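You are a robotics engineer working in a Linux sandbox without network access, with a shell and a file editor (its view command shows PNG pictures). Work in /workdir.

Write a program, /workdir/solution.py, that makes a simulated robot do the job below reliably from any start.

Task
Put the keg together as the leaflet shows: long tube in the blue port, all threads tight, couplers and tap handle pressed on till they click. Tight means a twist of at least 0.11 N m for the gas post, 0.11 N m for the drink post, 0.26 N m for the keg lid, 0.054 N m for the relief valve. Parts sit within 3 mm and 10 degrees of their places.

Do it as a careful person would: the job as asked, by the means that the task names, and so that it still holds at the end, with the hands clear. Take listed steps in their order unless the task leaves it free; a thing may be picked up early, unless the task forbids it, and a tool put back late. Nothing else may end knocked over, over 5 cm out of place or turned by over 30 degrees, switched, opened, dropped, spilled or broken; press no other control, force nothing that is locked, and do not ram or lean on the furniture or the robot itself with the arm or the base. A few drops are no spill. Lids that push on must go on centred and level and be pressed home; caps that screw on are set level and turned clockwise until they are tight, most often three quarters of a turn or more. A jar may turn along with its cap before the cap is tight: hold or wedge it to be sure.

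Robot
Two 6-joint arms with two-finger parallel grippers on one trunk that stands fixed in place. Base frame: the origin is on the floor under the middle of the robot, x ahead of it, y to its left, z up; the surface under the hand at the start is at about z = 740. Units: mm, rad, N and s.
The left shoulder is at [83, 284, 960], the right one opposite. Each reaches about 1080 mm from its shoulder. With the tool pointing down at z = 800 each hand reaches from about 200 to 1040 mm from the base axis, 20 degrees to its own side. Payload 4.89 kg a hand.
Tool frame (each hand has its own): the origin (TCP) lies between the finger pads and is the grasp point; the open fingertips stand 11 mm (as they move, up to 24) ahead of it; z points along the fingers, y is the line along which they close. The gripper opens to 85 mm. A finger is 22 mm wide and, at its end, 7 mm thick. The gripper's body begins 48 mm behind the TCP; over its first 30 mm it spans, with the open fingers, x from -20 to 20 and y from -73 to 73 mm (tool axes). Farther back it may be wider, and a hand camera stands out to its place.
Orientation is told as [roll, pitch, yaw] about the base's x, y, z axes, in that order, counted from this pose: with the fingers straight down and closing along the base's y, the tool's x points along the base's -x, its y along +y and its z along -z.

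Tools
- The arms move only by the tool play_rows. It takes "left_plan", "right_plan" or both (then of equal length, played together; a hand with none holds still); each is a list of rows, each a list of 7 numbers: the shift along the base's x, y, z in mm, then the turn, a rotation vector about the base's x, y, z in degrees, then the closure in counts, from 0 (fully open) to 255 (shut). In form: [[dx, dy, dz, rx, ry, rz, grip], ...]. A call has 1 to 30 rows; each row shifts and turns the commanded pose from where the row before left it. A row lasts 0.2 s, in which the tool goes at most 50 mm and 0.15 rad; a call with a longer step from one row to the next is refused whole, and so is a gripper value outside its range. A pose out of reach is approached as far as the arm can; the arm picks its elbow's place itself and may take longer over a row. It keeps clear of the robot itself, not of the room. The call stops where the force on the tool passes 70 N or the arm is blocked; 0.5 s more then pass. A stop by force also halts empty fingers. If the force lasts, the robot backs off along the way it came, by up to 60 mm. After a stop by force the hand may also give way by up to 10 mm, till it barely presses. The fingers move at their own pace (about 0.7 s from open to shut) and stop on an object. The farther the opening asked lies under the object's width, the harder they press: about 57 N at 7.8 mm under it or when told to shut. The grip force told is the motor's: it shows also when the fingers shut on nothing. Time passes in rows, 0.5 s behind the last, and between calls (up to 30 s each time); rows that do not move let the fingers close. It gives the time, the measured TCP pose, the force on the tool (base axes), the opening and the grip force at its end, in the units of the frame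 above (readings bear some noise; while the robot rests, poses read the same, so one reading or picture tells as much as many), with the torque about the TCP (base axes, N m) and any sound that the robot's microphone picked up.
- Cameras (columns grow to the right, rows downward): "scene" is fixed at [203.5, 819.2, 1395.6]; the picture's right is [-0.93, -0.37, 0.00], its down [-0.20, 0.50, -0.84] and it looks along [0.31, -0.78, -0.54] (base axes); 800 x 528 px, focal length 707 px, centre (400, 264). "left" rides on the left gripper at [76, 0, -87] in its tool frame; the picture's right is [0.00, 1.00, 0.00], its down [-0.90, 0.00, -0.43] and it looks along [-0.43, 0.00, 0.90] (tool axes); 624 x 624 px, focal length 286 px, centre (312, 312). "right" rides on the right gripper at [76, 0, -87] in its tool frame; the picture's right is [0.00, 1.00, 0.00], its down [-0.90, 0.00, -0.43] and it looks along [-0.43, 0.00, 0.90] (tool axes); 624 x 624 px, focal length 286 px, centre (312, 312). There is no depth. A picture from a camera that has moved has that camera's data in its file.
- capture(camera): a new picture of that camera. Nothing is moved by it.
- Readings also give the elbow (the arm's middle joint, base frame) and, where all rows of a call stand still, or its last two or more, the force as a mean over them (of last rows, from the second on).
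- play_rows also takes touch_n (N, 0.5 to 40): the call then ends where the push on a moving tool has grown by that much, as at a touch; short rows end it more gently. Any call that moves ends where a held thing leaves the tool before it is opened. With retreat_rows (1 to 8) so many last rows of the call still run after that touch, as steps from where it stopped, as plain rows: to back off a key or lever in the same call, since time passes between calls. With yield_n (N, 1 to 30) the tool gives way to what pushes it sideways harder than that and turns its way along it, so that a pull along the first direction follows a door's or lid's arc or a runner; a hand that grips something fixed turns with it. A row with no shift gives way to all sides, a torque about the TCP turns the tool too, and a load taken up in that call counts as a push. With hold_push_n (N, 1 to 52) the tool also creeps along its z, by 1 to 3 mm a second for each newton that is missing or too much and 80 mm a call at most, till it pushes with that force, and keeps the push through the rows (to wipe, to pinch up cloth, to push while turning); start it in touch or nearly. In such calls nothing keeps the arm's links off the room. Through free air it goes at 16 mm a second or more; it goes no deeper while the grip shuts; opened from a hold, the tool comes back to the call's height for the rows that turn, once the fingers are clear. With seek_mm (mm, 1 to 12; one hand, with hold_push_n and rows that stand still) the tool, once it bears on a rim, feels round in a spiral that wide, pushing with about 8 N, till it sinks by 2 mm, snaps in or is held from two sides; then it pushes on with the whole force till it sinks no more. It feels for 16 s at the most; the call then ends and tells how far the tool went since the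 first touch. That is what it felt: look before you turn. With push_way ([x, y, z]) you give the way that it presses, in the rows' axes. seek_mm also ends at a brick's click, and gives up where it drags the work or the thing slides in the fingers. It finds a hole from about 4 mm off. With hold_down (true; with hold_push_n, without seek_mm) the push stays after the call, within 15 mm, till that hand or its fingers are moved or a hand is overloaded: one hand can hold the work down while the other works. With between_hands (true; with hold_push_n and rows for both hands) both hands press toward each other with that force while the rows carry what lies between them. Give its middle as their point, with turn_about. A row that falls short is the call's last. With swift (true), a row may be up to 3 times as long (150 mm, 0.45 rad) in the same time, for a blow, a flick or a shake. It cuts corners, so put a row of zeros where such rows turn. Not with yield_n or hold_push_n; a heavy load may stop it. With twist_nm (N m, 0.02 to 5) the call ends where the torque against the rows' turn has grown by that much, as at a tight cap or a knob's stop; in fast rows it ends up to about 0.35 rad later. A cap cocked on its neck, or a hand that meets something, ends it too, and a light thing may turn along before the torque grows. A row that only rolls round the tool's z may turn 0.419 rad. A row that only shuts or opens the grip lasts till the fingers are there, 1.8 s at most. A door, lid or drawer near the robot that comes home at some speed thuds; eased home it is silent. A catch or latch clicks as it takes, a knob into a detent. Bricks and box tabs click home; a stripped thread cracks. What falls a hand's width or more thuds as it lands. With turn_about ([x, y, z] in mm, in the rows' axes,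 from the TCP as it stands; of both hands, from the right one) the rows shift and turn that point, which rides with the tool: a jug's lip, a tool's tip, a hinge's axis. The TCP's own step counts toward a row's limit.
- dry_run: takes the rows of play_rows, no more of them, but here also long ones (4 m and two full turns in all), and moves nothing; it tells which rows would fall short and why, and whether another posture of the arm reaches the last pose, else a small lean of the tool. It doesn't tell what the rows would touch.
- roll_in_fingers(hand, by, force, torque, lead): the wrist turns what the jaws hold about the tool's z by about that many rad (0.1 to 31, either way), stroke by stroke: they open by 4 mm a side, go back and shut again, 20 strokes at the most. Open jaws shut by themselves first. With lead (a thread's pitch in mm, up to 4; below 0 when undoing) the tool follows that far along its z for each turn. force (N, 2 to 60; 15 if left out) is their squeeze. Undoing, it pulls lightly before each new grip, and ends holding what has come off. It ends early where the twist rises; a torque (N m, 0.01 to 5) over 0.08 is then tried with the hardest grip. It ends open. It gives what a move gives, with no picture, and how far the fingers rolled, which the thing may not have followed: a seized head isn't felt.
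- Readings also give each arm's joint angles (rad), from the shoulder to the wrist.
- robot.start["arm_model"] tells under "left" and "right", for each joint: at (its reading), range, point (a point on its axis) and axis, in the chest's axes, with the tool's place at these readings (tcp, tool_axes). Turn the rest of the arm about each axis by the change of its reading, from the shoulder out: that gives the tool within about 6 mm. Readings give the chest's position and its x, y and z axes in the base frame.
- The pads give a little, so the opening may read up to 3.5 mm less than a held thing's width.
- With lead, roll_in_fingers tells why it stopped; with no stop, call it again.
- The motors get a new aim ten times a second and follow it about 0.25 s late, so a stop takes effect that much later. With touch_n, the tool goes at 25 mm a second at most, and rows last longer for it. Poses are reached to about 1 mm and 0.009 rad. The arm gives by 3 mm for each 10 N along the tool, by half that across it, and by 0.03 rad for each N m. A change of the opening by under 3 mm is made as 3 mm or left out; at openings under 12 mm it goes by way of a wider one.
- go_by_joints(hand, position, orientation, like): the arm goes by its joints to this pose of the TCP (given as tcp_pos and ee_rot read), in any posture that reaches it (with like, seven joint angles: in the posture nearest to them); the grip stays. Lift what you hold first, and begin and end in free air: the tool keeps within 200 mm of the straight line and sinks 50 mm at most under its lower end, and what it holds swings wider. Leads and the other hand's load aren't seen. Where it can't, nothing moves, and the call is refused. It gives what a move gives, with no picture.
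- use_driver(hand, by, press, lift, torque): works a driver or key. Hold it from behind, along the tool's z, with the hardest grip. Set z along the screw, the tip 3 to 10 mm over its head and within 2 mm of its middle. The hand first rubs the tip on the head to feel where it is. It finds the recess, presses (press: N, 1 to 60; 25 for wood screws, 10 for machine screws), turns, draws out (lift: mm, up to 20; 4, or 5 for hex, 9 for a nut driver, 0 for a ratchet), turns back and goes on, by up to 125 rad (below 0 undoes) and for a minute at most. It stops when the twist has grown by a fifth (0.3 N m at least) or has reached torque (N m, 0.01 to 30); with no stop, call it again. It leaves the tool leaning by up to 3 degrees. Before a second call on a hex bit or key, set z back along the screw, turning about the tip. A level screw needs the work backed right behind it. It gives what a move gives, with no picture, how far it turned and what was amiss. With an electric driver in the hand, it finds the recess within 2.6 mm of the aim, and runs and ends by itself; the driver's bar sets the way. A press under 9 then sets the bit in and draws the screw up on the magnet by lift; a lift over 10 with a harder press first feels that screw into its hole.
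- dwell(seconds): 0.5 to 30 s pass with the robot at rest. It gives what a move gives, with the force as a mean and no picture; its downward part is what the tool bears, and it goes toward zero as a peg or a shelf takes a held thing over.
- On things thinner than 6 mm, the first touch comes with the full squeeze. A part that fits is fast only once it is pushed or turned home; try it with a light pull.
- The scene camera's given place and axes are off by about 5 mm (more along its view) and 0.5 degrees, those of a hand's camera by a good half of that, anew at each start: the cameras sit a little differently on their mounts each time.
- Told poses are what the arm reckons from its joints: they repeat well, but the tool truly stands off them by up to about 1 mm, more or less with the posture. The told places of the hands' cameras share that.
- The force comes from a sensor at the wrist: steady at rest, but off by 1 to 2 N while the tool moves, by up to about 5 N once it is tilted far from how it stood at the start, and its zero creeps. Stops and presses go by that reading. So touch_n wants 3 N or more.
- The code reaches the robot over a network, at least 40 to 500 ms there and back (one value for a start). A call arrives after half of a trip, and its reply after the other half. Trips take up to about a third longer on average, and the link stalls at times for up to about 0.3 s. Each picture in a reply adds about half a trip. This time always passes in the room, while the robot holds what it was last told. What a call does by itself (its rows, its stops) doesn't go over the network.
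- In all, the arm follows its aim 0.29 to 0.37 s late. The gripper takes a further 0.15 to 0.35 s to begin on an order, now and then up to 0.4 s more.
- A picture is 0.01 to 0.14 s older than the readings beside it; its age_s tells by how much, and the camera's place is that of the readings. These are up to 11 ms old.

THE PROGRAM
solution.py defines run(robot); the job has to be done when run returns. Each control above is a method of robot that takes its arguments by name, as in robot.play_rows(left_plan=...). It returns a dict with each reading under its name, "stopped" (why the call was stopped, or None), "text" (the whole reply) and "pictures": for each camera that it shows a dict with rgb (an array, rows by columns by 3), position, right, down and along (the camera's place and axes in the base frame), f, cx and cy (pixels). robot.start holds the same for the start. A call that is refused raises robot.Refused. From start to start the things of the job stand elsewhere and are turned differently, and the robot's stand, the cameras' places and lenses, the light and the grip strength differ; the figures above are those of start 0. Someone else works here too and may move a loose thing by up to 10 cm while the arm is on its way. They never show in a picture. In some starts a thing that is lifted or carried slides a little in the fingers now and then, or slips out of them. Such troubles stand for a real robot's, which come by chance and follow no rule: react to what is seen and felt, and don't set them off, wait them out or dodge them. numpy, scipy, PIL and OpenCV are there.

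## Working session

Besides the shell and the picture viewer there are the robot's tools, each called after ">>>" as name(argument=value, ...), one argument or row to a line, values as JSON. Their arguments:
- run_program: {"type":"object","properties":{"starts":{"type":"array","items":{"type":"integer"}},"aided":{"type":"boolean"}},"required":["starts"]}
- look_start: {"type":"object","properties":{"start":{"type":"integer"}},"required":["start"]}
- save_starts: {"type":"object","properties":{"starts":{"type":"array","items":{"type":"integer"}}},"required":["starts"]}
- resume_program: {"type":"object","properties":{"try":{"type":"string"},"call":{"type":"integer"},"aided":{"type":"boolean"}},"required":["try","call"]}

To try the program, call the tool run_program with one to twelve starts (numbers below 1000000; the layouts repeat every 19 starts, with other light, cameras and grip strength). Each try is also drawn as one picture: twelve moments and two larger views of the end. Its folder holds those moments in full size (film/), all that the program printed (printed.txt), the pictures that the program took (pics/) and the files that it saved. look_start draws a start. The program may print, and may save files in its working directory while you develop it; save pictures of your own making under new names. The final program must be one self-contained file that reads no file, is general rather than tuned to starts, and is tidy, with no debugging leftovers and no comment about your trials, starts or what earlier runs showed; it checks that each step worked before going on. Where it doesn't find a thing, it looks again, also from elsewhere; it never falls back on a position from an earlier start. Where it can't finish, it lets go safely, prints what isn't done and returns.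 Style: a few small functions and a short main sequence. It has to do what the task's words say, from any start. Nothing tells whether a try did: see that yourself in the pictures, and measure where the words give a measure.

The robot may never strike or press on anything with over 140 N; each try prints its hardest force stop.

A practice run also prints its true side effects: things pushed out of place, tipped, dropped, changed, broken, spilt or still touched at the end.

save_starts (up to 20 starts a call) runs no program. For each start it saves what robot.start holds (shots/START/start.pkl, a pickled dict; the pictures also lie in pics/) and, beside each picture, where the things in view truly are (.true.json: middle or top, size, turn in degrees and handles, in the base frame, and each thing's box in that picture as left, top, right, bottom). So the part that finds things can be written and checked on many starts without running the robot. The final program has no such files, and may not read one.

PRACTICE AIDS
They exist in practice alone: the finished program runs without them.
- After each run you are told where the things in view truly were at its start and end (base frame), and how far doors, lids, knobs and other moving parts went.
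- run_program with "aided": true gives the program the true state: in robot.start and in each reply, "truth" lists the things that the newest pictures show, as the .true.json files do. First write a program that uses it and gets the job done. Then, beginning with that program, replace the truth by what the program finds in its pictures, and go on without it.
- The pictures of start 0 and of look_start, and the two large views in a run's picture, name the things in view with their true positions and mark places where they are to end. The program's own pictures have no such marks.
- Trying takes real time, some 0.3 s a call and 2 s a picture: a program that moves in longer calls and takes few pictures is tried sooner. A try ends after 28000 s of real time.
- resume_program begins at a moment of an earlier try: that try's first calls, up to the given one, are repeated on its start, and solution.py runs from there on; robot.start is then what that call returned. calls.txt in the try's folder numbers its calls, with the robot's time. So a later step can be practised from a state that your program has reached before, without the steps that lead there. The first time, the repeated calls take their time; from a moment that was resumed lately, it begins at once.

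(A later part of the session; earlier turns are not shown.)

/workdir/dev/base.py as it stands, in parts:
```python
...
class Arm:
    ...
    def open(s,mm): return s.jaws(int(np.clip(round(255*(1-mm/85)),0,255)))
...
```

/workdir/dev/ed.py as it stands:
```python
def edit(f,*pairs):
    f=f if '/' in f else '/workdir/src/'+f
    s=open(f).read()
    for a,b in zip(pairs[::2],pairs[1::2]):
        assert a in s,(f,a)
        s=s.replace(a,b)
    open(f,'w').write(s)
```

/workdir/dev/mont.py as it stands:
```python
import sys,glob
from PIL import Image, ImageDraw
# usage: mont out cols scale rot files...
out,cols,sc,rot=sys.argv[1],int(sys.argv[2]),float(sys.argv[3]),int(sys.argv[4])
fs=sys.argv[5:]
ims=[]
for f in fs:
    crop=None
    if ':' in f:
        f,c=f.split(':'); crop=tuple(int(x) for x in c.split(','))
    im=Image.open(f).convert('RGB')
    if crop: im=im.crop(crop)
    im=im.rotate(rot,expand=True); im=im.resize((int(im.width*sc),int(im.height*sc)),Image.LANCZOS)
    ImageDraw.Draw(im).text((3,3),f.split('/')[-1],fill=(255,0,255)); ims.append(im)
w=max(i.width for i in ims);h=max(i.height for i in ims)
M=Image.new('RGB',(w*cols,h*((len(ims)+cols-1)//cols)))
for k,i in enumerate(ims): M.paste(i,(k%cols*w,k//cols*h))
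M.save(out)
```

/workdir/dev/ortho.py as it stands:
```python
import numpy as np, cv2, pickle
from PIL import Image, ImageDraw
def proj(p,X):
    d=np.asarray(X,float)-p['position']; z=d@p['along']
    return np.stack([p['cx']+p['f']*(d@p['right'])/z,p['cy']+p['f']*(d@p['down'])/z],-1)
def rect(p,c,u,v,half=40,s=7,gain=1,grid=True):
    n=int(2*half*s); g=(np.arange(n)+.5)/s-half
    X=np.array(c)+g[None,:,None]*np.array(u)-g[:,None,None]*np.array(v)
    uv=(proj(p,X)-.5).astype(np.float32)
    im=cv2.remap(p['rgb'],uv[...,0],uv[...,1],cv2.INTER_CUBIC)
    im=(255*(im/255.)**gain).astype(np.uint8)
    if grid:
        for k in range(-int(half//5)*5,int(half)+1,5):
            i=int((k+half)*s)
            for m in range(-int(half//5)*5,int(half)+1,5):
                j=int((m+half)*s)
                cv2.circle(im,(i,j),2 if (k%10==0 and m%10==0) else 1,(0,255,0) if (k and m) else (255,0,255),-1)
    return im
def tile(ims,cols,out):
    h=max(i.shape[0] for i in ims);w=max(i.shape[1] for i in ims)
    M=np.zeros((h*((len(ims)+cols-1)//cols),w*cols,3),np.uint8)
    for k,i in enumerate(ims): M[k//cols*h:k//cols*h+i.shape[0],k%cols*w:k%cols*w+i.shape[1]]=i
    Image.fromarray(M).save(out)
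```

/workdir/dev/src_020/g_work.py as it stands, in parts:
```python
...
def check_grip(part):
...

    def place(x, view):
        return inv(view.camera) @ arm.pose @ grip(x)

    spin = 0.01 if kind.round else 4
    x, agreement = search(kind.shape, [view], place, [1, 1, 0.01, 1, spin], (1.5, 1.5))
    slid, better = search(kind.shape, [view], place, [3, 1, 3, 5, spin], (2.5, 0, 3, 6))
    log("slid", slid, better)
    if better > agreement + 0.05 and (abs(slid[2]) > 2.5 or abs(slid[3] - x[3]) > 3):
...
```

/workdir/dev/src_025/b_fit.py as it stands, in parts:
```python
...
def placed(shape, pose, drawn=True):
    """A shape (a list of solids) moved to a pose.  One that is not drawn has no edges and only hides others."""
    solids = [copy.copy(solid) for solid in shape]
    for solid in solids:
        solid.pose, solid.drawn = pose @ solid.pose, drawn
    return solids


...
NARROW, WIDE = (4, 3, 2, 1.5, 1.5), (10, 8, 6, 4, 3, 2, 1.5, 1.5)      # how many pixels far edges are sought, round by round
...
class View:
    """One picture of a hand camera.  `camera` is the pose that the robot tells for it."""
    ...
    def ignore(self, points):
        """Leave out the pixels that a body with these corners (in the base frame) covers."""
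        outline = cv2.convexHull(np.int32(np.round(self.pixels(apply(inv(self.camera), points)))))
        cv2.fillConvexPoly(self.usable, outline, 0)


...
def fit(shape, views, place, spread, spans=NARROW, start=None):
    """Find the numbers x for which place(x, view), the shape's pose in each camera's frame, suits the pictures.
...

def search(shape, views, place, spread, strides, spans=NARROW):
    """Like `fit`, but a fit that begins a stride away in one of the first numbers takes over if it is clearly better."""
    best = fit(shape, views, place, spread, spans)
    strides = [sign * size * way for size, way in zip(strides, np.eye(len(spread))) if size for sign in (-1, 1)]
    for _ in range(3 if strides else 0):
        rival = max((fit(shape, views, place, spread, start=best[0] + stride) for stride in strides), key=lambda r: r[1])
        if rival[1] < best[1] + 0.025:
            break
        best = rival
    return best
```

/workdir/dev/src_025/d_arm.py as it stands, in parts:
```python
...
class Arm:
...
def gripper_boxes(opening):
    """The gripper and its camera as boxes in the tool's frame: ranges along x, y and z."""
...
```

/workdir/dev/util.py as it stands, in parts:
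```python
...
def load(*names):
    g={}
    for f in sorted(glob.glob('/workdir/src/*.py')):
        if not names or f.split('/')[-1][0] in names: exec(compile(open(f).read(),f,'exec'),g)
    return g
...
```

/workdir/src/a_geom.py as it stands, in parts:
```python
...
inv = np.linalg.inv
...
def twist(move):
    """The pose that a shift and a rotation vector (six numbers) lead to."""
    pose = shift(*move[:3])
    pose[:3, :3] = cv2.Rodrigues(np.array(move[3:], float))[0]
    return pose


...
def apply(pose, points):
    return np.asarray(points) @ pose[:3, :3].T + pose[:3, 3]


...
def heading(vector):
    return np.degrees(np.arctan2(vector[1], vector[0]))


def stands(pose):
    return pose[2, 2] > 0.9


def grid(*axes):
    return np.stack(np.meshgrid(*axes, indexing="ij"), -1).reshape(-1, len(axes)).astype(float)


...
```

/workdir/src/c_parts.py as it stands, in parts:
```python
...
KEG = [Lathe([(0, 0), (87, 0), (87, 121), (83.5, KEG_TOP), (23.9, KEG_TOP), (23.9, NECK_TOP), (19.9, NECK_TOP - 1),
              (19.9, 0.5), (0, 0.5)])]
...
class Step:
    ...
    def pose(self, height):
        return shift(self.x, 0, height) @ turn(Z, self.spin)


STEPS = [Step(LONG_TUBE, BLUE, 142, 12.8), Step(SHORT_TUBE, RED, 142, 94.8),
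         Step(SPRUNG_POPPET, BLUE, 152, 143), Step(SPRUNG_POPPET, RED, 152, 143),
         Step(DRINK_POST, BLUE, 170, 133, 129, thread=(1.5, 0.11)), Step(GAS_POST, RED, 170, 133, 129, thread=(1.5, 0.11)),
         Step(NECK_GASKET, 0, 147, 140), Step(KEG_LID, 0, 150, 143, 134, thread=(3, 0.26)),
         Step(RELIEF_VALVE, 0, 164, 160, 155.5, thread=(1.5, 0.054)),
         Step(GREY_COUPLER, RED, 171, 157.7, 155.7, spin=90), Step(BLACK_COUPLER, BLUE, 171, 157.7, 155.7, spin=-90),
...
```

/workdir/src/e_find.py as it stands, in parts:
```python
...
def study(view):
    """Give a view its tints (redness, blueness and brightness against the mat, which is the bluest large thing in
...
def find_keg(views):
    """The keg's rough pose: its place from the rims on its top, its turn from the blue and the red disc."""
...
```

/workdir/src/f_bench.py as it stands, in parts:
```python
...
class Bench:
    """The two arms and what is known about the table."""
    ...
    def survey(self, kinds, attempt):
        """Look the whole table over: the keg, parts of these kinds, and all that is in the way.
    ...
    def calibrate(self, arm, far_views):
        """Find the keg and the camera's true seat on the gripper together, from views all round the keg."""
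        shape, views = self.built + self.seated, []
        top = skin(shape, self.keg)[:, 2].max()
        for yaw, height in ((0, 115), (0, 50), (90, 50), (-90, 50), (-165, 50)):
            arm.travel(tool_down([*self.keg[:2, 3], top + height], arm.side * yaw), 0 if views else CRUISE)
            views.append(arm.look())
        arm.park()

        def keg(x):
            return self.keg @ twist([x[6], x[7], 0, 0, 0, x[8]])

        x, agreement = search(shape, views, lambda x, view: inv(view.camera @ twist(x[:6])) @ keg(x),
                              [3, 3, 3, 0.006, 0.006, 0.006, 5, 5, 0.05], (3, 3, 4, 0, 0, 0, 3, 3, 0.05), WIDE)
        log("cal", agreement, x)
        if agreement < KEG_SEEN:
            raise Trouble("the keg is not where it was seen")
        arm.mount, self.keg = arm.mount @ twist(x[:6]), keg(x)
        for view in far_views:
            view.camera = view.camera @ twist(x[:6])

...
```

```bash
cd /workdir; for s in 10 11; do echo "== $s"; grep -A16 -m1 DROP runs/027_start$s/log.txt | grep "DROP\|long tube\|trouble" | cut -c1-200; grep "inspect\|FALSE" runs/027_start$s/log.txt | head -3|cut -c1-150; done; echo == 9; grep -v "found\|cal \| keg \|side\|rival\|dry_run" runs/027_start9/log.txt | cut -c1-170 | awk '/ pre /{n++; if(n%4)next} {print}' | head -120; ls runs/027_start10
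```

```text
== 10
DROP long tube 76 [391.  76. 740.] T [390.0, -4.0, 746.0] z[-5. 17.] tilt 89 yaw -177.0
#144 t245 trouble dropped
#255 t410 found long tube [(0.119, 2), (0.025, 143), (0.023, 237)]
#261 t445 trouble there is no room for a hand at the long tube
#112 t202 inspect long tube [ 0.12 -0.01 -4.3   0.02  0.31  0.  ] 0.33 T [-150.7  119.9] z[  4. 143.] tilt 0 yaw -97.0
FALSE POSITIVE
== 11
DROP long tube 142 [425. -83. 740.] T [481.0, -33.0, 746.0] z[-6. 17.] tilt 89 yaw -49.0
#138 t252 trouble dropped
#245 t423 found long tube [(0.097, 3), (0.032, 362), (0.017, 329)]
#245 t423 trouble there is no room for a hand at the long tube
#112 t212 inspect long tube [-0.03  0.15 -4.58 -0.33 -0.07  0.  ] 0.34 T [-191.    65.5] z[  4. 143.] tilt 0 yaw -77.0
FALSE POSITIVE
== 9
#122 t216 inspect long tube [ 0.14  0.1  -3.82 -0.25  0.41  0.  ] 0.36 T [-179.3   59.7] z[  4. 143.] tilt 0 yaw -97.0
FALSE POSITIVE
#130 t228 choice long tube left 0.0 12 14 [-0.04 -0.04]
#144 t246 pre long tube 0.40 [ 0.13  0.37 -0.45]
#145 t248 grasp long tube left w 14.4 gf 27.5 lean 0
   #150 play_rows heard: thud
DROP long tube 90 [547.  63. 740.] T [547.0, 63.0, 810.0] z[  0. 139.] tilt 0 yaw -110.0
#152 t257 trouble dropped
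#266 t425 choice long tube left 0.0 12 14 [-0.02 -0.01]
#278 t472 pre long tube 0.48 [ 2.28 -0.57 -3.29]
#279 t474 grasp long tube left w 13.4 gf 27.0 lean 0
#287 t482 held long tube [ 0.07  0.4   0.2  -0.41  0.2   0.  ] 0.58 [ 2.79 -0.25 -3.7 ] tilt 0.5 T [458.0, -108.0, 962.0] z[153. 292.] tilt 0 yaw -109.0
#293 t490 held long tube [-1.99 -0.01  2.81  0.44  0.03  0.  ] 0.58 [ 0.82 -0.25 -0.88] tilt 0.2 T [458.0, -108.0, 962.0] z[153. 292.] tilt 0 yaw -109.0
#296 t491 held long tube [-0.16 -0.17  0.22  0.02 -0.06  0.  ] 0.57 [ 0.67  0.21 -0.66] tilt 0.2 T [455.0, -107.0, 965.0] z[155. 295.] tilt 0 yaw -109.0
#304 t516 down long tube [0.62 0.17 0.95]
#311 t524 inspect long tube [ 0.06 -0.02 -0.19 -0.06  0.19  0.  ] 0.47 T [62.6  0.9] z[ 13. 152.] tilt 0 yaw -109.0
#319 t536 choice short tube left 0.0 12 14 [0.01 0.01]
#332 t553 pre short tube 0.50 [0.31 0.63 0.81]
#333 t555 grasp short tube left w 14.4 gf 24.9 lean 0
DROP short tube 82 [547.  63. 740.] T [548.0, 63.0, 769.0] z[ 0. 57.] tilt 0 yaw 38.0
#343 t568 trouble dropped
#459 t741 choice short tube left 1.0 12 14 [-0.01 -0.02]
#473 t790 pre short tube 0.40 [ 0.4  -0.36  0.8 ]
#474 t792 grasp short tube left w 14.1 gf 27.3 lean 0
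#479 t799 held short tube [-0.27 -0.25  0.55  0.24  0.49  0.  ] 0.54 [-0.35 -0.01  0.73] tilt 0.7 T [455.0, 16.0, 925.0] z[156. 214.] tilt 1 yaw 8.0
#485 t806 held short tube [ 0.57  0.06 -0.75 -0.1   0.03  0.  ] 0.53 [ 0.21 -0.08 -0.01] tilt 0.7 T [455.0, 16.0, 925.0] z[156. 214.] tilt 1 yaw 8.0
#488 t807 held short tube [ 0.28 -0.03 -0.21 -0.05  0.03  0.  ] 0.52 [ 0.23  0.21 -0.21] tilt 0.1 T [454.0, 17.0, 925.0] z[156. 214.] tilt 0 yaw 8.0
#496 t824 down short tube [ 0.4  -0.37  0.35]
#501 t830 inspect short tube [-0.05 -0.22 -0.05  0.1  -0.01  0.  ] 0.49 T [-62.5   0.4] z[ 95. 152.] tilt 0 yaw 7.0
#520 t858 inspect poppet [ 0.25 -0.03  0.62 -0.17  0.17 -0.  ] 0.19 T [-112.1 -111.4] z[ 0. 27.] tilt 0 yaw -23.0
#526 t869 choice poppet left 0.5 12 8.6 [-0. -0.]
#538 t886 pre poppet 0.51 [ 0.98 -0.24 -0.78]
#539 t888 grasp poppet left w 9.3 gf 26.3 lean 0
DROP poppet 57 [547.  63. 740.] T [551.0, 17.0, 745.0] z[-2. 11.] tilt 90 yaw 22.0
#546 t899 trouble dropped
#650 t1060 choice poppet left 0.0 12 8.6 [ 0.   -0.01]
#661 t1105 pre poppet 0.51 [ 0.44  0.51 -0.79]
#662 t1107 grasp poppet left w 9.3 gf 26.9 lean 0
#670 t1117 held poppet [-0.07  0.46  0.5  -0.39 -0.    0.  ] 0.45 [ 0.99  0.43 -0.28] tilt 0.3 T [456.0, -107.0, 920.0] z[167. 194.] tilt 0 yaw 39.0
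#673 t1124 gap -0.256
#676 t1126 held poppet [-0.24  0.26  0.   -0.14 -0.    0.  ] 0.45 [ 0.76 -0.03 -0.34] tilt 0.3 T [455.0, -107.0, 920.0] z[167. 194.] tilt 1 yaw 39.0
#678 t1130 down poppet [-0.75  0.18  0.1 ]
#683 t1136 inspect poppet [-0.22  0.04  0.06  0.33 -0.18 -0.  ] 0.50 T [61.8  0.8] z[143. 170.] tilt 0 yaw 39.0
#695 t1158 inspect poppet [ 0.5  -0.08  1.35  0.04 -0.07 -0.  ] 0.23 T [61.6  1. ] z[143. 170.] tilt 0 yaw 39.0
#698 t1166 choice poppet left 122.0 12 27.5 [-22.   0.]
#711 t1186 pre poppet 0.34 [ 0.91 -0.08  0.9 ]
   #712 play_rows stopped in row 1 (left hand): the held thing left the tool; the commanded pose is now the measured one
#712 t1188 grasp poppet left w 19.5 gf 0.0 lean 22
#712 t1188 trouble the fingers missed the poppet
#832 t1403 inspect poppet [ 0.6  -0.29  0.3  -0.14  0.38 -0.  ] 0.23 T [61.6  1.2] z[143. 170.] tilt 0 yaw 39.0
#838 t1414 choice poppet left 140.0 3 27.5 [-22.   0.]
#853 t1435 pre poppet 0.32 [-1.58 -1.3   0.83]
#854 t1437 grasp poppet left w 23.0 gf 4.2 lean 22
#870 t1461 choice poppet left 0.0 12 8.6 [-0.  0.]
#883 t1480 pre poppet 0.38 [ 3.68 -7.07  0.81]
#884 t1481 grasp poppet left w 4.8 gf 43.4 lean 0
   #891 play_rows heard: thud
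DROP poppet 144 [547.  62. 740.] T [516.0, 37.0, 745.0] z[-1. 11.] tilt 90 yaw -125.0
#893 t1494 trouble dropped
#1010 t1671 choice poppet left 140.0 3 27.5 [-22.   0.]
#1025 t1722 pre poppet 0.36 [ 2.01 -0.87  0.81]
#1026 t1724 grasp poppet left w 26.9 gf 18.0 lean 22
#1039 t1748 choice poppet left 10.0 7 8.6 [-0.  0.]
#1051 t1765 pre poppet 0.50 [1.55 0.09 0.79]
#1052 t1767 grasp poppet left w 9.3 gf 35.8 lean 0
#1059 t1778 held poppet [-1.52 -1.07 -0.76  0.67  0.    0.  ] 0.35 [1.17 0.43 0.08] tilt 45.7 T [547.0, 53.0, 1066.0] z[313. 339.] tilt 45 yaw -176.0
#1067 t1788 offer poppet [ 0.9  -0.01 -0.51 -0.18  0.11  0.11] 0.47 [0.24 0.4  0.56]
#1070 t1793 grasp poppet right w 9.3 gf 25.4 lean 46
#1081 t1808 held poppet [ 0.24 -0.86  0.45 -0.4  -0.    0.  ] 0.45 [ 0.26  1.05 -1.13] tilt 0.5 T [456.0, 16.0, 919.0] z[166. 193.] tilt 1 yaw -177.0
#1087 t1818 gap 0.193
#1092 t1822 held poppet [-0.25  0.03 -0.    0.12 -0.    0.  ] 0.46 [ 0.15  0.69 -0.35] tilt 0.1 T [456.0, 16.0, 920.0] z[166. 194.] tilt 1 yaw -177.0
#1094 t1827 down poppet [0.3  0.32 0.7 ]
#1102 t1835 inspect poppet [ 0.16 -0.08  0.23  0.16  0.06 -0.  ] 0.52 T [-62.5   0.2] z[143. 170.] tilt 0 yaw -176.0
#1106 t1845 choice drink post left 0.0 12 27 [-0.  0.]
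#1119 t1865 pre drink post 0.52 [ 1.56  1.96 -0.2 ]
#1120 t1867 grasp drink post left w 26.2 gf 18.1 lean 0
   #1126 play_rows heard: thud
DROP drink post 145 [383.  76. 740.] T [455.0, 59.0, 761.0] z[ 0. 42.] tilt 0 yaw -19.0
#1128 t1879 trouble dropped
#1232 t2043 choice drink post left 45.0 3 22 [-23.99  -0.01]
#1244 t2090 pre drink post 0.45 [ 0.4   1.44 -0.12]
#1245 t2092 grasp drink post left w 22.1 gf 26.7 lean 24
#1255 t2106 held drink post [ 0.15  0.06  0.02 -1.58  0.    1.31] 0.51 [-0.64 -0.02  0.3 ] tilt 1.5 T [455.0, -109.0, 946.0] z[185. 227.] tilt 1 yaw 66.0
#1258 t2114 gap 0.074
#1266 t2121 held drink post [ 0.1   0.28  0.    0.31  0.   -0.05] 0.54 [-0.7   0.32  0.45] tilt 0.1 T [453.0, -107.0, 946.0] z[184. 227.] tilt 2 yaw 66.0
#1268 t2128 down drink post [-0.16  1.24  6.49]
#1272 t2132 down drink post [ 0.06 -0.15  7.85]
#1275 t2136 down drink post [ 0.31 -0.32  7.7 ]
#1279 t2141 down drink post [0.19 0.2  0.28]
#1289 t2153 inspect drink post [ -0.19   0.02   0.53   0.11   0.08 -24.08] 0.49 T [61.4  0.7] z[133. 175.] tilt 0 yaw 66.0
   #1293 roll_in_fingers fingers rolled: 18.064 strokes: 8 stopped: the twist at the wrist rose to the torque asked for
#1304 t2254 twist drink post 6 [0.15 0.14 0.12 0.   0.15 0.18]
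#1313 t2265 inspect drink post [ -0.09   0.14   0.17   0.33  -0.04 -17.81] 0.47 T [61.4  0.8] z[129. 171.] tilt 0 yaw 72.0
#1320 t2278 choice gas post left 0.0 12 27 [-0.  0.]
#1332 t2295 pre gas post 0.53 [ 0.44 -0.41 -0.13]
#1333 t2297 grasp gas post left w 26.2 gf 19.1 lean 0
   #1338 play_rows heard: thud
DROP gas post 155 [547.  62. 740.] T [443.0, 69.0, 751.0] z[-7. 30.] tilt 93 yaw 139.0
#1340 t2308 trouble dropped
#1450 t2482 trouble there is no room for a hand at the gas post
#1564 t2715 trouble there is no room for a hand at the gas post
#1664 t2875 trouble there is no room for a hand at the gas post
#1776 t3075 trouble there is no room for a hand at the gas post
#1871 t3258 trouble there is no room for a hand at the gas post
#1982 t3457 trouble there is no room for a hand at the gas post
#2099 t3689 trouble there is no room for a hand at the gas post
#2200 t3847 trouble there is no room for a hand at the gas post
#2299 t4038 trouble there is no room for a hand at the gas post
#2400 t4228 trouble there is no room for a hand at the gas post
calls.txt
data.pkl
film
film.png
fits.pkl
log.txt
o001_insp_long_tube.jpg
o002_insp_long_tube.jpg
o003_pre_long_tube.jpg
o004_pre_long_tube.jpg
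o005_pre_long_tube.jpg
o006_pre_long_tube.jpg
pics
printed.txt
solution.py
```

```bash
cd /workdir; ls runs/027_start9/pics | sed -n '1,4p;$p'; ls runs/027_start9/pics | wc -l; f=$(ls runs/027_start9/pics/*.json | tail -1); cat $f; tail -3 runs/027_start9/calls.txt | cut -c1-300; cat runs/027_start9/printed.txt | tail -3; python3 dev/mont.py view/m.png 3 0.8 0 $(ls runs/027_start9/pics/*left.png | tail -1) $(ls runs/027_start10/pics/*left.png | tail -1) $(ls runs/027_start11/pics/*left.png | tail -2 | head -1)
```

```text
000_left.json
000_left.png
000_right.json
000_right.png
994_right.png
1288
{"position": [223.8, -150.9, 1141.5], "right": [-0.0038, 1.0, 0.0016], "down": [0.9028, 0.0028, 0.4301], "along": [0.4301, 0.003, -0.9029], "f": 285.5, "cx": 312.0, "cy": 312.0, "age_s": 0.028}2521 4441.0 s play_rows
2522 4441.9 s play_rows
2523 4442.9 s play_rows
Trouble: there is no room for a hand at the gas post
Trouble: there is no room for a hand at the gas post
Trouble: there is no room for a hand at the gas post
```

View /workdir/view/m.png

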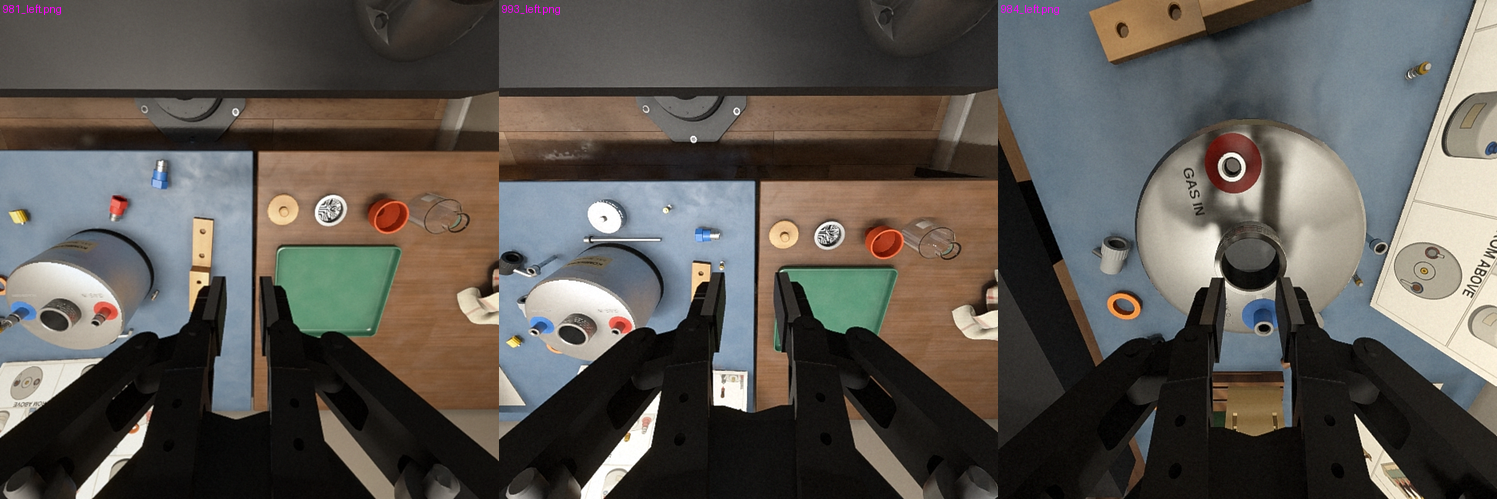

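```bash
cd /workdir/dev; cat > v8.py <<'EOF'
# rebuild the bench of a survey from saved pictures: v8.py run last_call first_step width
import os; os.environ['OMP_NUM_THREADS']=os.environ['OPENBLAS_NUM_THREADS']='1'
from util import *
import cv2; cv2.setNumThreads(1)
from PIL import Image
g=load(); g['log']=lambda *a:None; globals().update(g)
def pics(run,last,count):
    L=sorted((int(f.split('/')[-1].split('_')[0]),f) for f in glob.glob(f'/workdir/runs/{run}/pics/*.json') if 'true' not in f and 'scene' not in f)
    out=[]
    for n,f in [x for x in L if 0<x[0]<=last][-count:]:
        p=json.load(open(f)); p['rgb']=np.array(Image.open(f[:-4]+'png').convert('RGB')); out.append((f.split('_')[-1][:-5],p))
    return out
S=pickle.load(open('/workdir/shots/0/start.pkl','rb'))
class Rb: start=S
if __name__=='__main__':
    run,last,first=sys.argv[1],int(sys.argv[2]),int(sys.argv[3]); P=pics(run,last,30)
    M=np.eye(4); M[:3,:3]=Rotation.from_matrix(np.array([[0,1,0],[-.9,0,-.43],[-.43,0,.9]]).T).as_matrix(); M[:3,3]=76,0,-87
    def look(a):
        c,p=P.pop(0); assert c==a.name; v=View(p); tool=v.camera@inv(M)
        for box in gripper_boxes(float(sys.argv[4]) if c=='left' else float(sys.argv[5]))[:-2]: v.ignore(apply(tool,grid(*box)))
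        return v
    Arm.look=look; Arm.travel=Arm.park=lambda *a:None
    b=Bench(Rb)
    for s in STEPS[:first]: b.built+=placed(s.kind.shape,s.pose(s.home))
    b.survey([s.kind for s in STEPS[first:]],1)
    pickle.dump((b.keg,b.mat,b.ground,[(p.kind.name,p.pose) for p in b.loose],first),open(f'/tmp/bench_{run}_{last}.pkl','wb'))
    print([(p.kind.name,p.pose[:3,3].round().tolist(),stands(p.pose)) for p in b.loose][-5:])
EOF
grep -h "cal " ../runs/027_start9/log.txt | cut -c1-20 | tr '\n' ' '
(python3 v8.py 027_start10 255 0 28 85; python3 v8.py 027_start9 1448 5 40 34;python3 v8.py 027_start9 1231 4 40 34) & (python3 v8.py 027_start11 245 0 28 85;  python3 v8.py 027_start9 1009 3 20 85); wait
```

```text
#97 t142 cal 0.515 [ #116 t176 cal 0.518  #240 t385 cal 0.514  #265 t425 cal 0.52 [ #437 t705 cal 0.487  #458 t741 cal 0.495  #636 t1030 cal 0.477 #649 t1060 cal 0.487 #800 t1321 cal 0.487 #825 t1362 cal 0.51  #994 t1637 cal 0.486 #1009 t1671 cal 0.50 #1206 t1999 cal 0.48 #1231 t2043 cal 0.49 #1434 t2442 cal 0.49 #1450 t2482 cal 0.49 #1541 t2642 cal 0.49 #1561 t2682 cal 0.5  #1643 t2833 cal 0.48 #1664 t2875 cal 0.49 #1755 t3034 cal 0.49 #1776 t3075 cal 0.49 #1855 t3221 cal 0.49 #1871 t3258 cal 0.5  #1965 t3420 cal 0.49 #1982 t3457 cal 0.49 #2075 t3616 cal 0.49 #2094 t3654 cal 0.49 #2183 t3812 cal 0.48 #2200 t3847 cal 0.49 #2282 t4001 cal 0.48 #2299 t4038 cal 0.49 #2379 t4187 cal 0.49 #2400 t4228 cal 0.50 #2503 t4403 cal 0.49 #2523 t4442 cal 0.49 Traceback (most recent call last):
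  File "/workdir/dev/v8.py", line 25, in <module>
    b.survey([s.kind for s in STEPS[first:]],1)
    ~~~~~~~~^^^^^^^^^^^^^^^^^^^^^^^^^^^^^^^^^^^
  File "/workdir/src/f_bench.py", line 42, in survey
    views = {arm: sweep(arm, (0, 50, -50)[attempt % 3]) for arm in self.arms}
                  ~~~~~^^^^^^^^^^^^^^^^^^^^^^^^^^^^^^^^
  File "/workdir/src/f_bench.py", line 108, in sweep
    views.append(study(arm.look()))
                       ~~~~~~~~^^
  File "/workdir/dev/v8.py", line 19, in look
    c,p=P.pop(0); assert c==a.name; v=View(p); tool=v.camera@inv(M)
                         ^^^^^^^^^
AssertionError
Traceback (most recent call last):
  File "/workdir/dev/v8.py", line 25, in <module>
    b.survey([s.kind for s in STEPS[first:]],1)
    ~~~~~~~~^^^^^^^^^^^^^^^^^^^^^^^^^^^^^^^^^^^
  File "/workdir/src/f_bench.py", line 42, in survey
    views = {arm: sweep(arm, (0, 50, -50)[attempt % 3]) for arm in self.arms}
                  ~~~~~^^^^^^^^^^^^^^^^^^^^^^^^^^^^^^^^
  File "/workdir/src/f_bench.py", line 108, in sweep
    views.append(study(arm.look()))
                       ~~~~~~~~^^
  File "/workdir/dev/v8.py", line 19, in look
    c,p=P.pop(0); assert c==a.name; v=View(p); tool=v.camera@inv(M)
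                         ^^^^^^^^^
AssertionError
Traceback (most recent call last):
  File "/workdir/dev/v8.py", line 25, in <module>
    b.survey([s.kind for s in STEPS[first:]],1)
    ~~~~~~~~^^^^^^^^^^^^^^^^^^^^^^^^^^^^^^^^^^^
  File "/workdir/src/f_bench.py", line 42, in survey
    views = {arm: sweep(arm, (0, 50, -50)[attempt % 3]) for arm in self.arms}
                  ~~~~~^^^^^^^^^^^^^^^^^^^^^^^^^^^^^^^^
  File "/workdir/src/f_bench.py", line 108, in sweep
    views.append(study(arm.look()))
                       ~~~~~~~~^^
  File "/workdir/dev/v8.py", line 19, in look
    c,p=P.pop(0); assert c==a.name; v=View(p); tool=v.camera@inv(M)
                         ^^^^^^^^^
AssertionError
Traceback (most recent call last):
  File "/workdir/dev/v8.py", line 25, in <module>
    b.survey([s.kind for s in STEPS[first:]],1)
    ~~~~~~~~^^^^^^^^^^^^^^^^^^^^^^^^^^^^^^^^^^^
  File "/workdir/src/f_bench.py", line 42, in survey
    views = {arm: sweep(arm, (0, 50, -50)[attempt % 3]) for arm in self.arms}
                  ~~~~~^^^^^^^^^^^^^^^^^^^^^^^^^^^^^^^^
  File "/workdir/src/f_bench.py", line 108, in sweep
    views.append(study(arm.look()))
                       ~~~~~~~~^^
  File "/workdir/dev/v8.py", line 19, in look
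    c,p=P.pop(0); assert c==a.name; v=View(p); tool=v.camera@inv(M)
                         ^^^^^^^^^
AssertionError
Traceback (most recent call last):
  File "/workdir/dev/v8.py", line 25, in <module>
    b.survey([s.kind for s in STEPS[first:]],1)
    ~~~~~~~~^^^^^^^^^^^^^^^^^^^^^^^^^^^^^^^^^^^
  File "/workdir/src/f_bench.py", line 42, in survey
    views = {arm: sweep(arm, (0, 50, -50)[attempt % 3]) for arm in self.arms}
                  ~~~~~^^^^^^^^^^^^^^^^^^^^^^^^^^^^^^^^
  File "/workdir/src/f_bench.py", line 108, in sweep
    views.append(study(arm.look()))
                       ~~~~~~~~^^
  File "/workdir/dev/v8.py", line 19, in look
    c,p=P.pop(0); assert c==a.name; v=View(p); tool=v.camera@inv(M)
                         ^^^^^^^^^
AssertionError
```

```bash
cd /workdir; ls runs/027_start10/pics | grep png | sort -n | sed -n 1,80p | tr '\n' ' '; grep -n capture runs/027_start10/calls.txt | sed -n 1,75p | awk '{print $1}' | cut -d: -f2 | tr '\n' ' '
```

```text
000_left.png 000_right.png 000_scene.png 013_left.png 016_left.png 018_left.png 021_left.png 023_left.png 028_left.png 030_left.png 034_left.png 038_right.png 043_right.png 051_right.png 054_right.png 057_right.png 064_right.png 067_right.png 069_right.png 072_right.png 075_right.png 077_right.png 080_right.png 090_left.png 094_left.png 096_left.png 099_left.png 101_left.png 112_right.png 114_right.png 117_right.png 119_right.png 122_right.png 133_left.png 135_left.png 152_left.png 154_left.png 156_left.png 158_left.png 170_scene.png 175_left.png 177_left.png 180_left.png 184_left.png 186_left.png 191_left.png 194_left.png 198_left.png 207_right.png 209_right.png 212_right.png 214_right.png 216_right.png 220_right.png 223_right.png 226_right.png 233_right.png 236_right.png 238_right.png 242_right.png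 253_left.png 255_left.png 262_left.png 264_left.png 267_left.png 273_right.png 275_right.png 278_right.png 280_right.png 282_right.png 298_left.png 300_left.png 304_left.png 307_left.png 309_left.png 317_left.png 324_left.png 326_left.png 338_right.png 340_right.png 11 13 15 17 19 23 25 28 31 36 43 45 48 54 56 58 61 63 65 67 75 78 80 82 84 93 95 97 99 101 110 112 127 129 131 133 144 149 151 154 157 159 164 167 170 179 181 183 185 187 191 193 196 203 206 208 211 221 223 230 232 234 240 242 244 246 248 263 265 269 272 274 281 288 290 
```

```bash
cd /workdir/dev; python3 - <<'EOF'
from ed import edit
edit('/workdir/dev/v8.py',"    for n,f in [x for x in L if 0<x[0]<=last][-count:]:",
"    import re; L=[x for x in L if x[0]>0]; word=''.join(f.split('_')[-1][0] for n,f in L); i=[m.start() for m in re.finditer('l{8}r{12}l{5}r{5}',word)][last]\n    for n,f in L[i:i+count]:")
EOF
(python3 v8.py 027_start10 1 0 28 85; python3 v8.py 027_start9 7 5 40 34;python3 v8.py 027_start9 6 4 40 34) & (python3 v8.py 027_start11 1 0 28 85;  python3 v8.py 027_start9 5 3 20 85; python3 v8.py 027_start9 3 2 20 85); wait
```

```text
[('long tube', [394.0, 64.0, 744.0], np.False_), ('short tube', [427.0, -150.0, 740.0], np.True_), ('gasket', [661.0, -225.0, 740.0], np.True_), ('poppet', [330.0, 90.0, 740.0], np.True_), ('poppet', [443.0, 179.0, 740.0], np.True_)]
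[('long tube', [430.0, -83.0, 744.0], np.False_), ('short tube', [584.0, 46.0, 740.0], np.True_), ('gasket', [258.0, -68.0, 740.0], np.True_), ('poppet', [601.0, 210.0, 740.0], np.True_), ('poppet', [590.0, -20.0, 740.0], np.True_)]
[('tap handle', [383.0, -282.0, 749.0], np.False_), ('drink post', [290.0, 85.0, 752.0], np.False_), ('relief valve', [339.0, -161.0, 750.0], np.False_), ('gasket', [487.0, -278.0, 740.0], np.True_), ('poppet', [506.0, 47.0, 744.0], np.False_)]
[('gas post', [310.0, 16.0, 752.0], np.False_), ('tap handle', [383.0, -282.0, 749.0], np.False_), ('drink post', [455.0, 59.0, 740.0], np.True_), ('relief valve', [339.0, -160.0, 750.0], np.False_), ('gasket', [487.0, -278.0, 740.0], np.True_)]
[('drink post', [290.0, 85.0, 752.0], np.False_), ('relief valve', [339.0, -160.0, 750.0], np.False_), ('gasket', [487.0, -278.0, 740.0], np.True_), ('poppet', [290.0, 141.0, 740.0], np.True_), ('poppet', [545.0, 28.0, 744.0], np.False_)]Traceback (most recent call last):
  File "/workdir/dev/v8.py", line 26, in <module>
    b.survey([s.kind for s in STEPS[first:]],1)
    ~~~~~~~~^^^^^^^^^^^^^^^^^^^^^^^^^^^^^^^^^^^
  File "/workdir/src/f_bench.py", line 45, in survey
    self.calibrate(arm, views[arm])
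    ~~~~~~~~~~~~~~^^^^^^^^^^^^^^^^^
  File "/workdir/src/f_bench.py", line 81, in calibrate
    raise Trouble("the keg is not where it was seen")
Trouble: the keg is not where it was seen
```

```bash
cd /workdir/dev; sed -i "s/g\['log'\]=lambda \*a:None/g['log']=lambda *a:print(a) if a[0]=='cal' else None/" v8.py; (python3 v8.py 027_start9 7 5 40 34 2>&1 | tail -3) & (python3 v8.py 027_start9 8 5 40 34 2>&1 | tail -3); wait; ls /tmp/bench*
```

```text
  File "/workdir/src/f_bench.py", line 81, in calibrate
    raise Trouble("the keg is not where it was seen")
Trouble: the keg is not where it was seen
  File "/workdir/src/f_bench.py", line 81, in calibrate
    raise Trouble("the keg is not where it was seen")
Trouble: the keg is not where it was seen
/tmp/bench_027_start10_1.pkl
/tmp/bench_027_start11_1.pkl
/tmp/bench_027_start9_3.pkl
/tmp/bench_027_start9_5.pkl
/tmp/bench_027_start9_6.pkl
```

```bash
cd /workdir/dev; python3 v8.py 027_start9 7 5 40 34 2>&1 | head -3; python3 - <<'EOF'
import sys; sys.argv=['x']
from v8 import *
P=pics('027_start9',7,30)
print(''.join(c[0] for c,p in P))
ims=[cv2.resize(p['rgb'],(312,312)) for c,p in P[20:]]
Image.fromarray(np.vstack([np.hstack(ims[:5]),np.hstack(ims[5:])])).save('/workdir/view/m.png')
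V=[study(View(p)) for c,p in P[:20]]; k=find_keg(V); print(k[:3,3],heading(k[:3,0]))
EOF
```

```text
('cal', np.float64(0.3148141229886251), array([ 1.86, -1.52, -0.66, -0.  ,  0.  ,  0.  ,  0.53, -2.19, -0.01]))
Traceback (most recent call last):
  File "/workdir/dev/v8.py", line 26, in <module>
llllllllrrrrrrrrrrrrlllllrrrrr
[458. -47. 740.] -90.00000000000001
```

View /workdir/view/m.png

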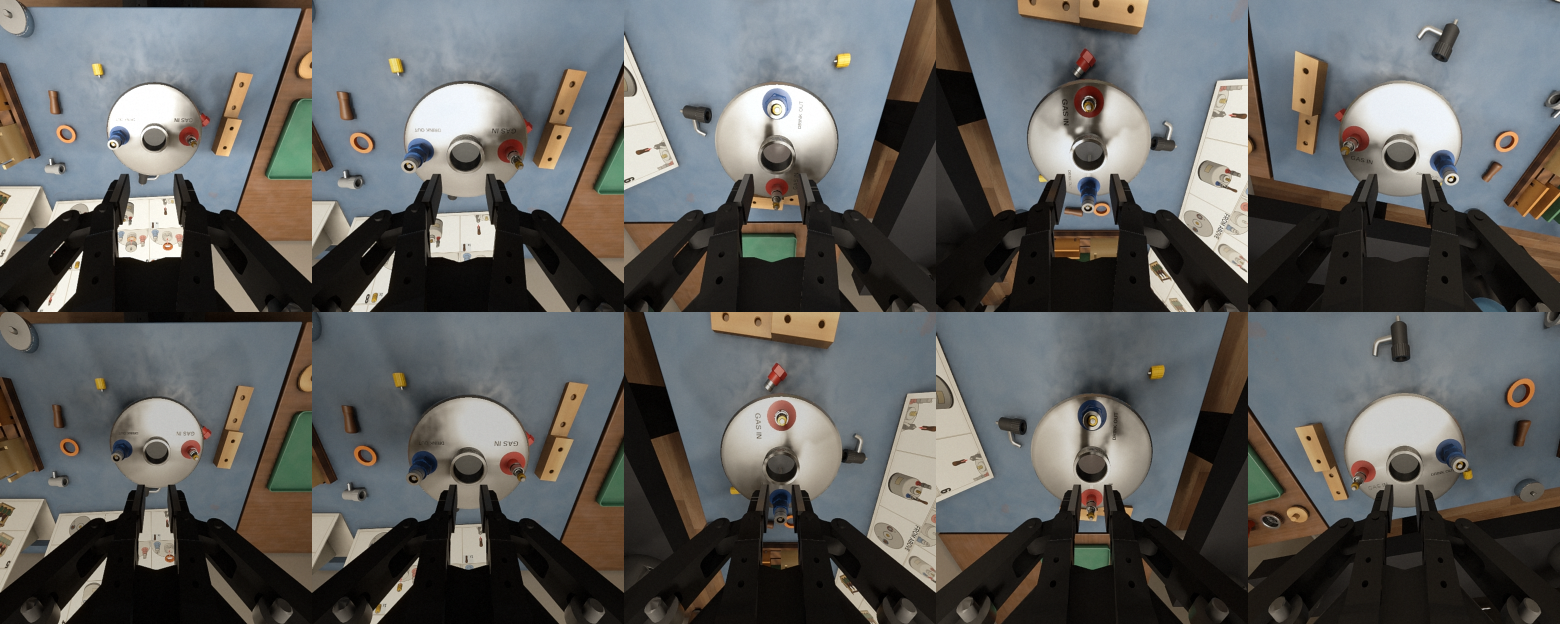

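```bash
cd /workdir/dev; grep -m2 "cal " ../runs/027_start9/log.txt; cat > v9.py <<'EOF'
import sys; A=sys.argv[1:]; sys.argv=['x']
from v8 import *
M=np.eye(4); M[:3,:3]=Rotation.from_matrix(np.array([[0,1,0],[-.9,0,-.43],[-.43,0,.9]]).T).as_matrix(); M[:3,3]=76,0,-87
rng=np.random.default_rng(1)
SP=[3,3,3,.006,.006,.006,5,5,.05]
def mk(p,w=85):
    v=View(p); tool=v.camera@inv(M)
    for box in gripper_boxes(w)[:-2]: v.ignore(apply(tool,grid(*box)))
    return v
def m0(shape,views,place): return search(shape,views,place,SP,(3,3,4,0,0,0,3,3,.05),WIDE)
def m1(shape,views,place):
    x=fit(KEG[:1],views,place,SP,(16,12,10,8,6,4,3,2,1.5))[0]
    return max((fit(shape,views,place,SP,sp,start=x) for sp in (WIDE,NARROW)),key=lambda r:r[1])
def m2(shape,views,place):
    best=fit(shape,views,place,SP,WIDE)
    for i in range(12):
        r=fit(shape,views,place,SP,WIDE[2:],start=best[0]*(i%2)+rng.normal(size=9)*SP*.6)
        if r[1]>best[1]: best=r
    return best
for run in A:
    P=pics(run,0,30); K=find_keg([study(mk(p)) for c,p in P[:20]])
    for h in (0,1):
        views=[mk(p) for c,p in P[20+5*h:25+5*h]]; out=[]
        x0,a0=m0(KEG,views,lambda x,v: inv(v.camera@twist(x[:6]))@K@twist([x[6],x[7],0,0,0,x[8]]))
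        for i in range(5):
            d=x0+rng.normal(size=9)*[2,2,3.5,.004,.004,.004,3,3,.03]
            place=lambda x,v: inv(v.camera@twist(d[:6])@twist(x[:6]))@K@twist([d[6]+x[6],d[7]+x[7],0,0,0,d[8]+x[8]])
            out.append(' '.join('%.0f'%(100*m(KEG,views,place)[1]) for m in (m0,m1,m2)))
        print(run,h,'%.2f'%a0,x0[[0,1,2,6,7]],' | '.join(out),flush=True)
EOF
python3 v9.py 027_start9 026_start55 026_start4 024_start42 024_start50 > /tmp/a.txt & python3 v9.py 027_start10 027_start11 026_start5 024_start52 024_start53 > /tmp/b.txt; wait; cat /tmp/a.txt /tmp/b.txt
```

```text
#97 t142 cal 0.515 [ 3.37 -1.93 -1.64  0.    0.    0.   -1.78 -3.92 -0.  ]
#116 t176 cal 0.518 [-0.32 -2.34 -4.5  -0.   -0.   -0.    0.82  1.22  0.  ]
027_start9 0 0.52 [ 3.37 -1.92 -1.64 -1.78 -3.93] 52 52 52 | 52 52 26 | 52 51 52 | 51 51 52 | 51 51 52
027_start9 1 0.52 [-0.31 -2.33 -4.51 -0.96 -2.71] 52 52 52 | 19 52 21 | 52 52 52 | 52 52 52 | 52 52 52
026_start55 0 0.47 [ 3.54  3.62  1.59 -3.93  2.38] 47 47 47 | 47 47 47 | 47 47 47 | 47 47 47 | 47 47 47
026_start55 1 0.52 [ 0.05 -3.71 -7.11 -4.98  1.57] 52 52 52 | 52 52 52 | 52 52 52 | 52 52 52 | 52 52 52
026_start4 0 0.49 [ 1.61 -0.96 -0.67  1.82 -0.14] 49 49 49 | 49 49 49 | 49 49 49 | 49 49 49 | 49 49 49
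026_start4 1 0.53 [ 0.79 -0.56 -1.93  1.28 -2.13] 53 53 53 | 53 53 53 | 53 53 53 | 53 53 53 | 53 53 53
024_start42 0 0.49 [ 1.63  1.69  5.75  2.8  -3.57] 49 49 49 | 49 49 49 | 49 49 49 | 49 49 49 | 49 49 49
024_start42 1 0.53 [-3.28 -0.73 -3.29  1.16 -3.26] 53 53 53 | 53 53 53 | 53 53 53 | 53 53 53 | 53 53 53
024_start50 0 0.49 [-3.05  0.77 -0.93  2.78  1.19] 49 49 49 | 49 49 49 | 49 49 49 | 49 49 49 | 49 49 49
024_start50 1 0.51 [-0.31 -3.26  3.09  3.82  0.02] 51 51 51 | 51 51 51 | 51 51 51 | 51 51 51 | 51 51 51
027_start10 0 0.51 [-0.66  0.21 -0.22 -1.37  3.06] 51 51 51 | 51 51 51 | 51 51 51 | 51 51 51 | 51 51 51
027_start10 1 0.53 [-0.28  1.21  6.32  0.37  1.6 ] 53 53 53 | 20 53 22 | 53 53 53 | 53 53 53 | 53 53 53
027_start11 0 0.54 [-1.8  -1.84  4.37  1.47 -0.68] 54 54 54 | 54 54 54 | 54 54 54 | 54 54 54 | 54 54 54
027_start11 1 0.45 [-0.62 -2.37 -0.34  2.19  0.6 ] 45 45 45 | 45 45 45 | 45 45 45 | 45 45 45 | 45 45 45
026_start5 0 0.49 [-2.28  1.95  0.62  1.39 -0.04] 49 49 49 | 49 49 50 | 49 49 49 | 49 50 49 | 49 49 49
026_start5 1 0.55 [-2.97 -0.43  0.46  2.51  0.43] 55 55 55 | 55 55 55 | 55 55 55 | 55 55 55 | 55 55 55
024_start52 0 0.52 [-0.71  2.1  -3.02  1.03  0.86] 52 52 52 | 52 52 52 | 52 52 52 | 52 52 52 | 52 52 52
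024_start52 1 0.46 [-1.61 -1.83  0.82  2.86  0.  ] 46 46 46 | 46 46 46 | 46 46 46 | 46 46 46 | 46 46 46
024_start53 0 0.55 [ 0.89  1.51  5.52 -1.53  2.9 ] 55 55 55 | 55 55 55 | 55 55 55 | 55 55 55 | 55 55 55
024_start53 1 0.59 [-1.1  -1.86 -4.    0.05  1.61] 59 59 59 | 59 59 59 | 59 59 59 | 59 59 59 | 59 59 59
```

```bash
cd /workdir/dev; cat > /tmp/e.py <<'EOF'
from ed import edit
edit('b_fit.py','''strides, spans=NARROW):''','''strides, spans=NARROW, start=None):''','''    best = fit(shape, views, place, spread, spans)''','''    best = fit(shape, views, place, spread, spans, start)''')
edit('f_bench.py','''        x, agreement = search(shape, views, lambda x, view: inv(view.camera @ twist(x[:6])) @ keg(x),
                              [3, 3, 3, 0.006, 0.006, 0.006, 5, 5, 0.05], (3, 3, 4, 0, 0, 0, 3, 3, 0.05), WIDE)
''','''        def place(x, view):
            return inv(view.camera @ twist(x[:6])) @ keg(x)

        spread = [3, 3, 3, 0.006, 0.006, 0.006, 5, 5, 0.05]
        x, _ = fit(KEG[:1], views, place, spread, (16, 12, *WIDE))
        x, agreement = search(shape, views, place, spread, (3, 3, 4, 0, 0, 0, 3, 3, 0.05), WIDE, x)
''')
EOF
PYTHONPATH=. python3 /tmp/e.py; python3 v8.py 027_start9 7 5 40 34 2>&1 | cut -c1-200; sed -n '/^def from_above/,$p' ../src/f_bench.py | head -5
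```

```text
('cal', np.float64(0.4735541665833119), array([ 3.58, -2.92, -1.38, -0.  ,  0.  ,  0.  , -1.17, -3.97, -0.01]))
('cal', np.float64(0.4789333517327171), array([ 0.13, -2.53, -4.47, -0.  , -0.  , -0.  ,  0.66,  0.99,  0.  ]))
[('tap coupler', [593.0, -77.0, 756.0], np.False_), ('gas post', [457.0, 83.0, 752.0], np.False_), ('tap handle', [383.0, -282.0, 749.0], np.False_), ('relief valve', [341.0, -180.0, 750.0], np.False_
def from_above(kind, yaw=0, lean=0):
    """The tool's pose, in the part's frame, that holds it by its top."""
    tips, width = kind.top
    return turn(Z, yaw) @ about([0, 0, tips + 3], turn(Y, lean)) @ tool_down([0, kind.wall, tips + reach_of_tips(width)])
```

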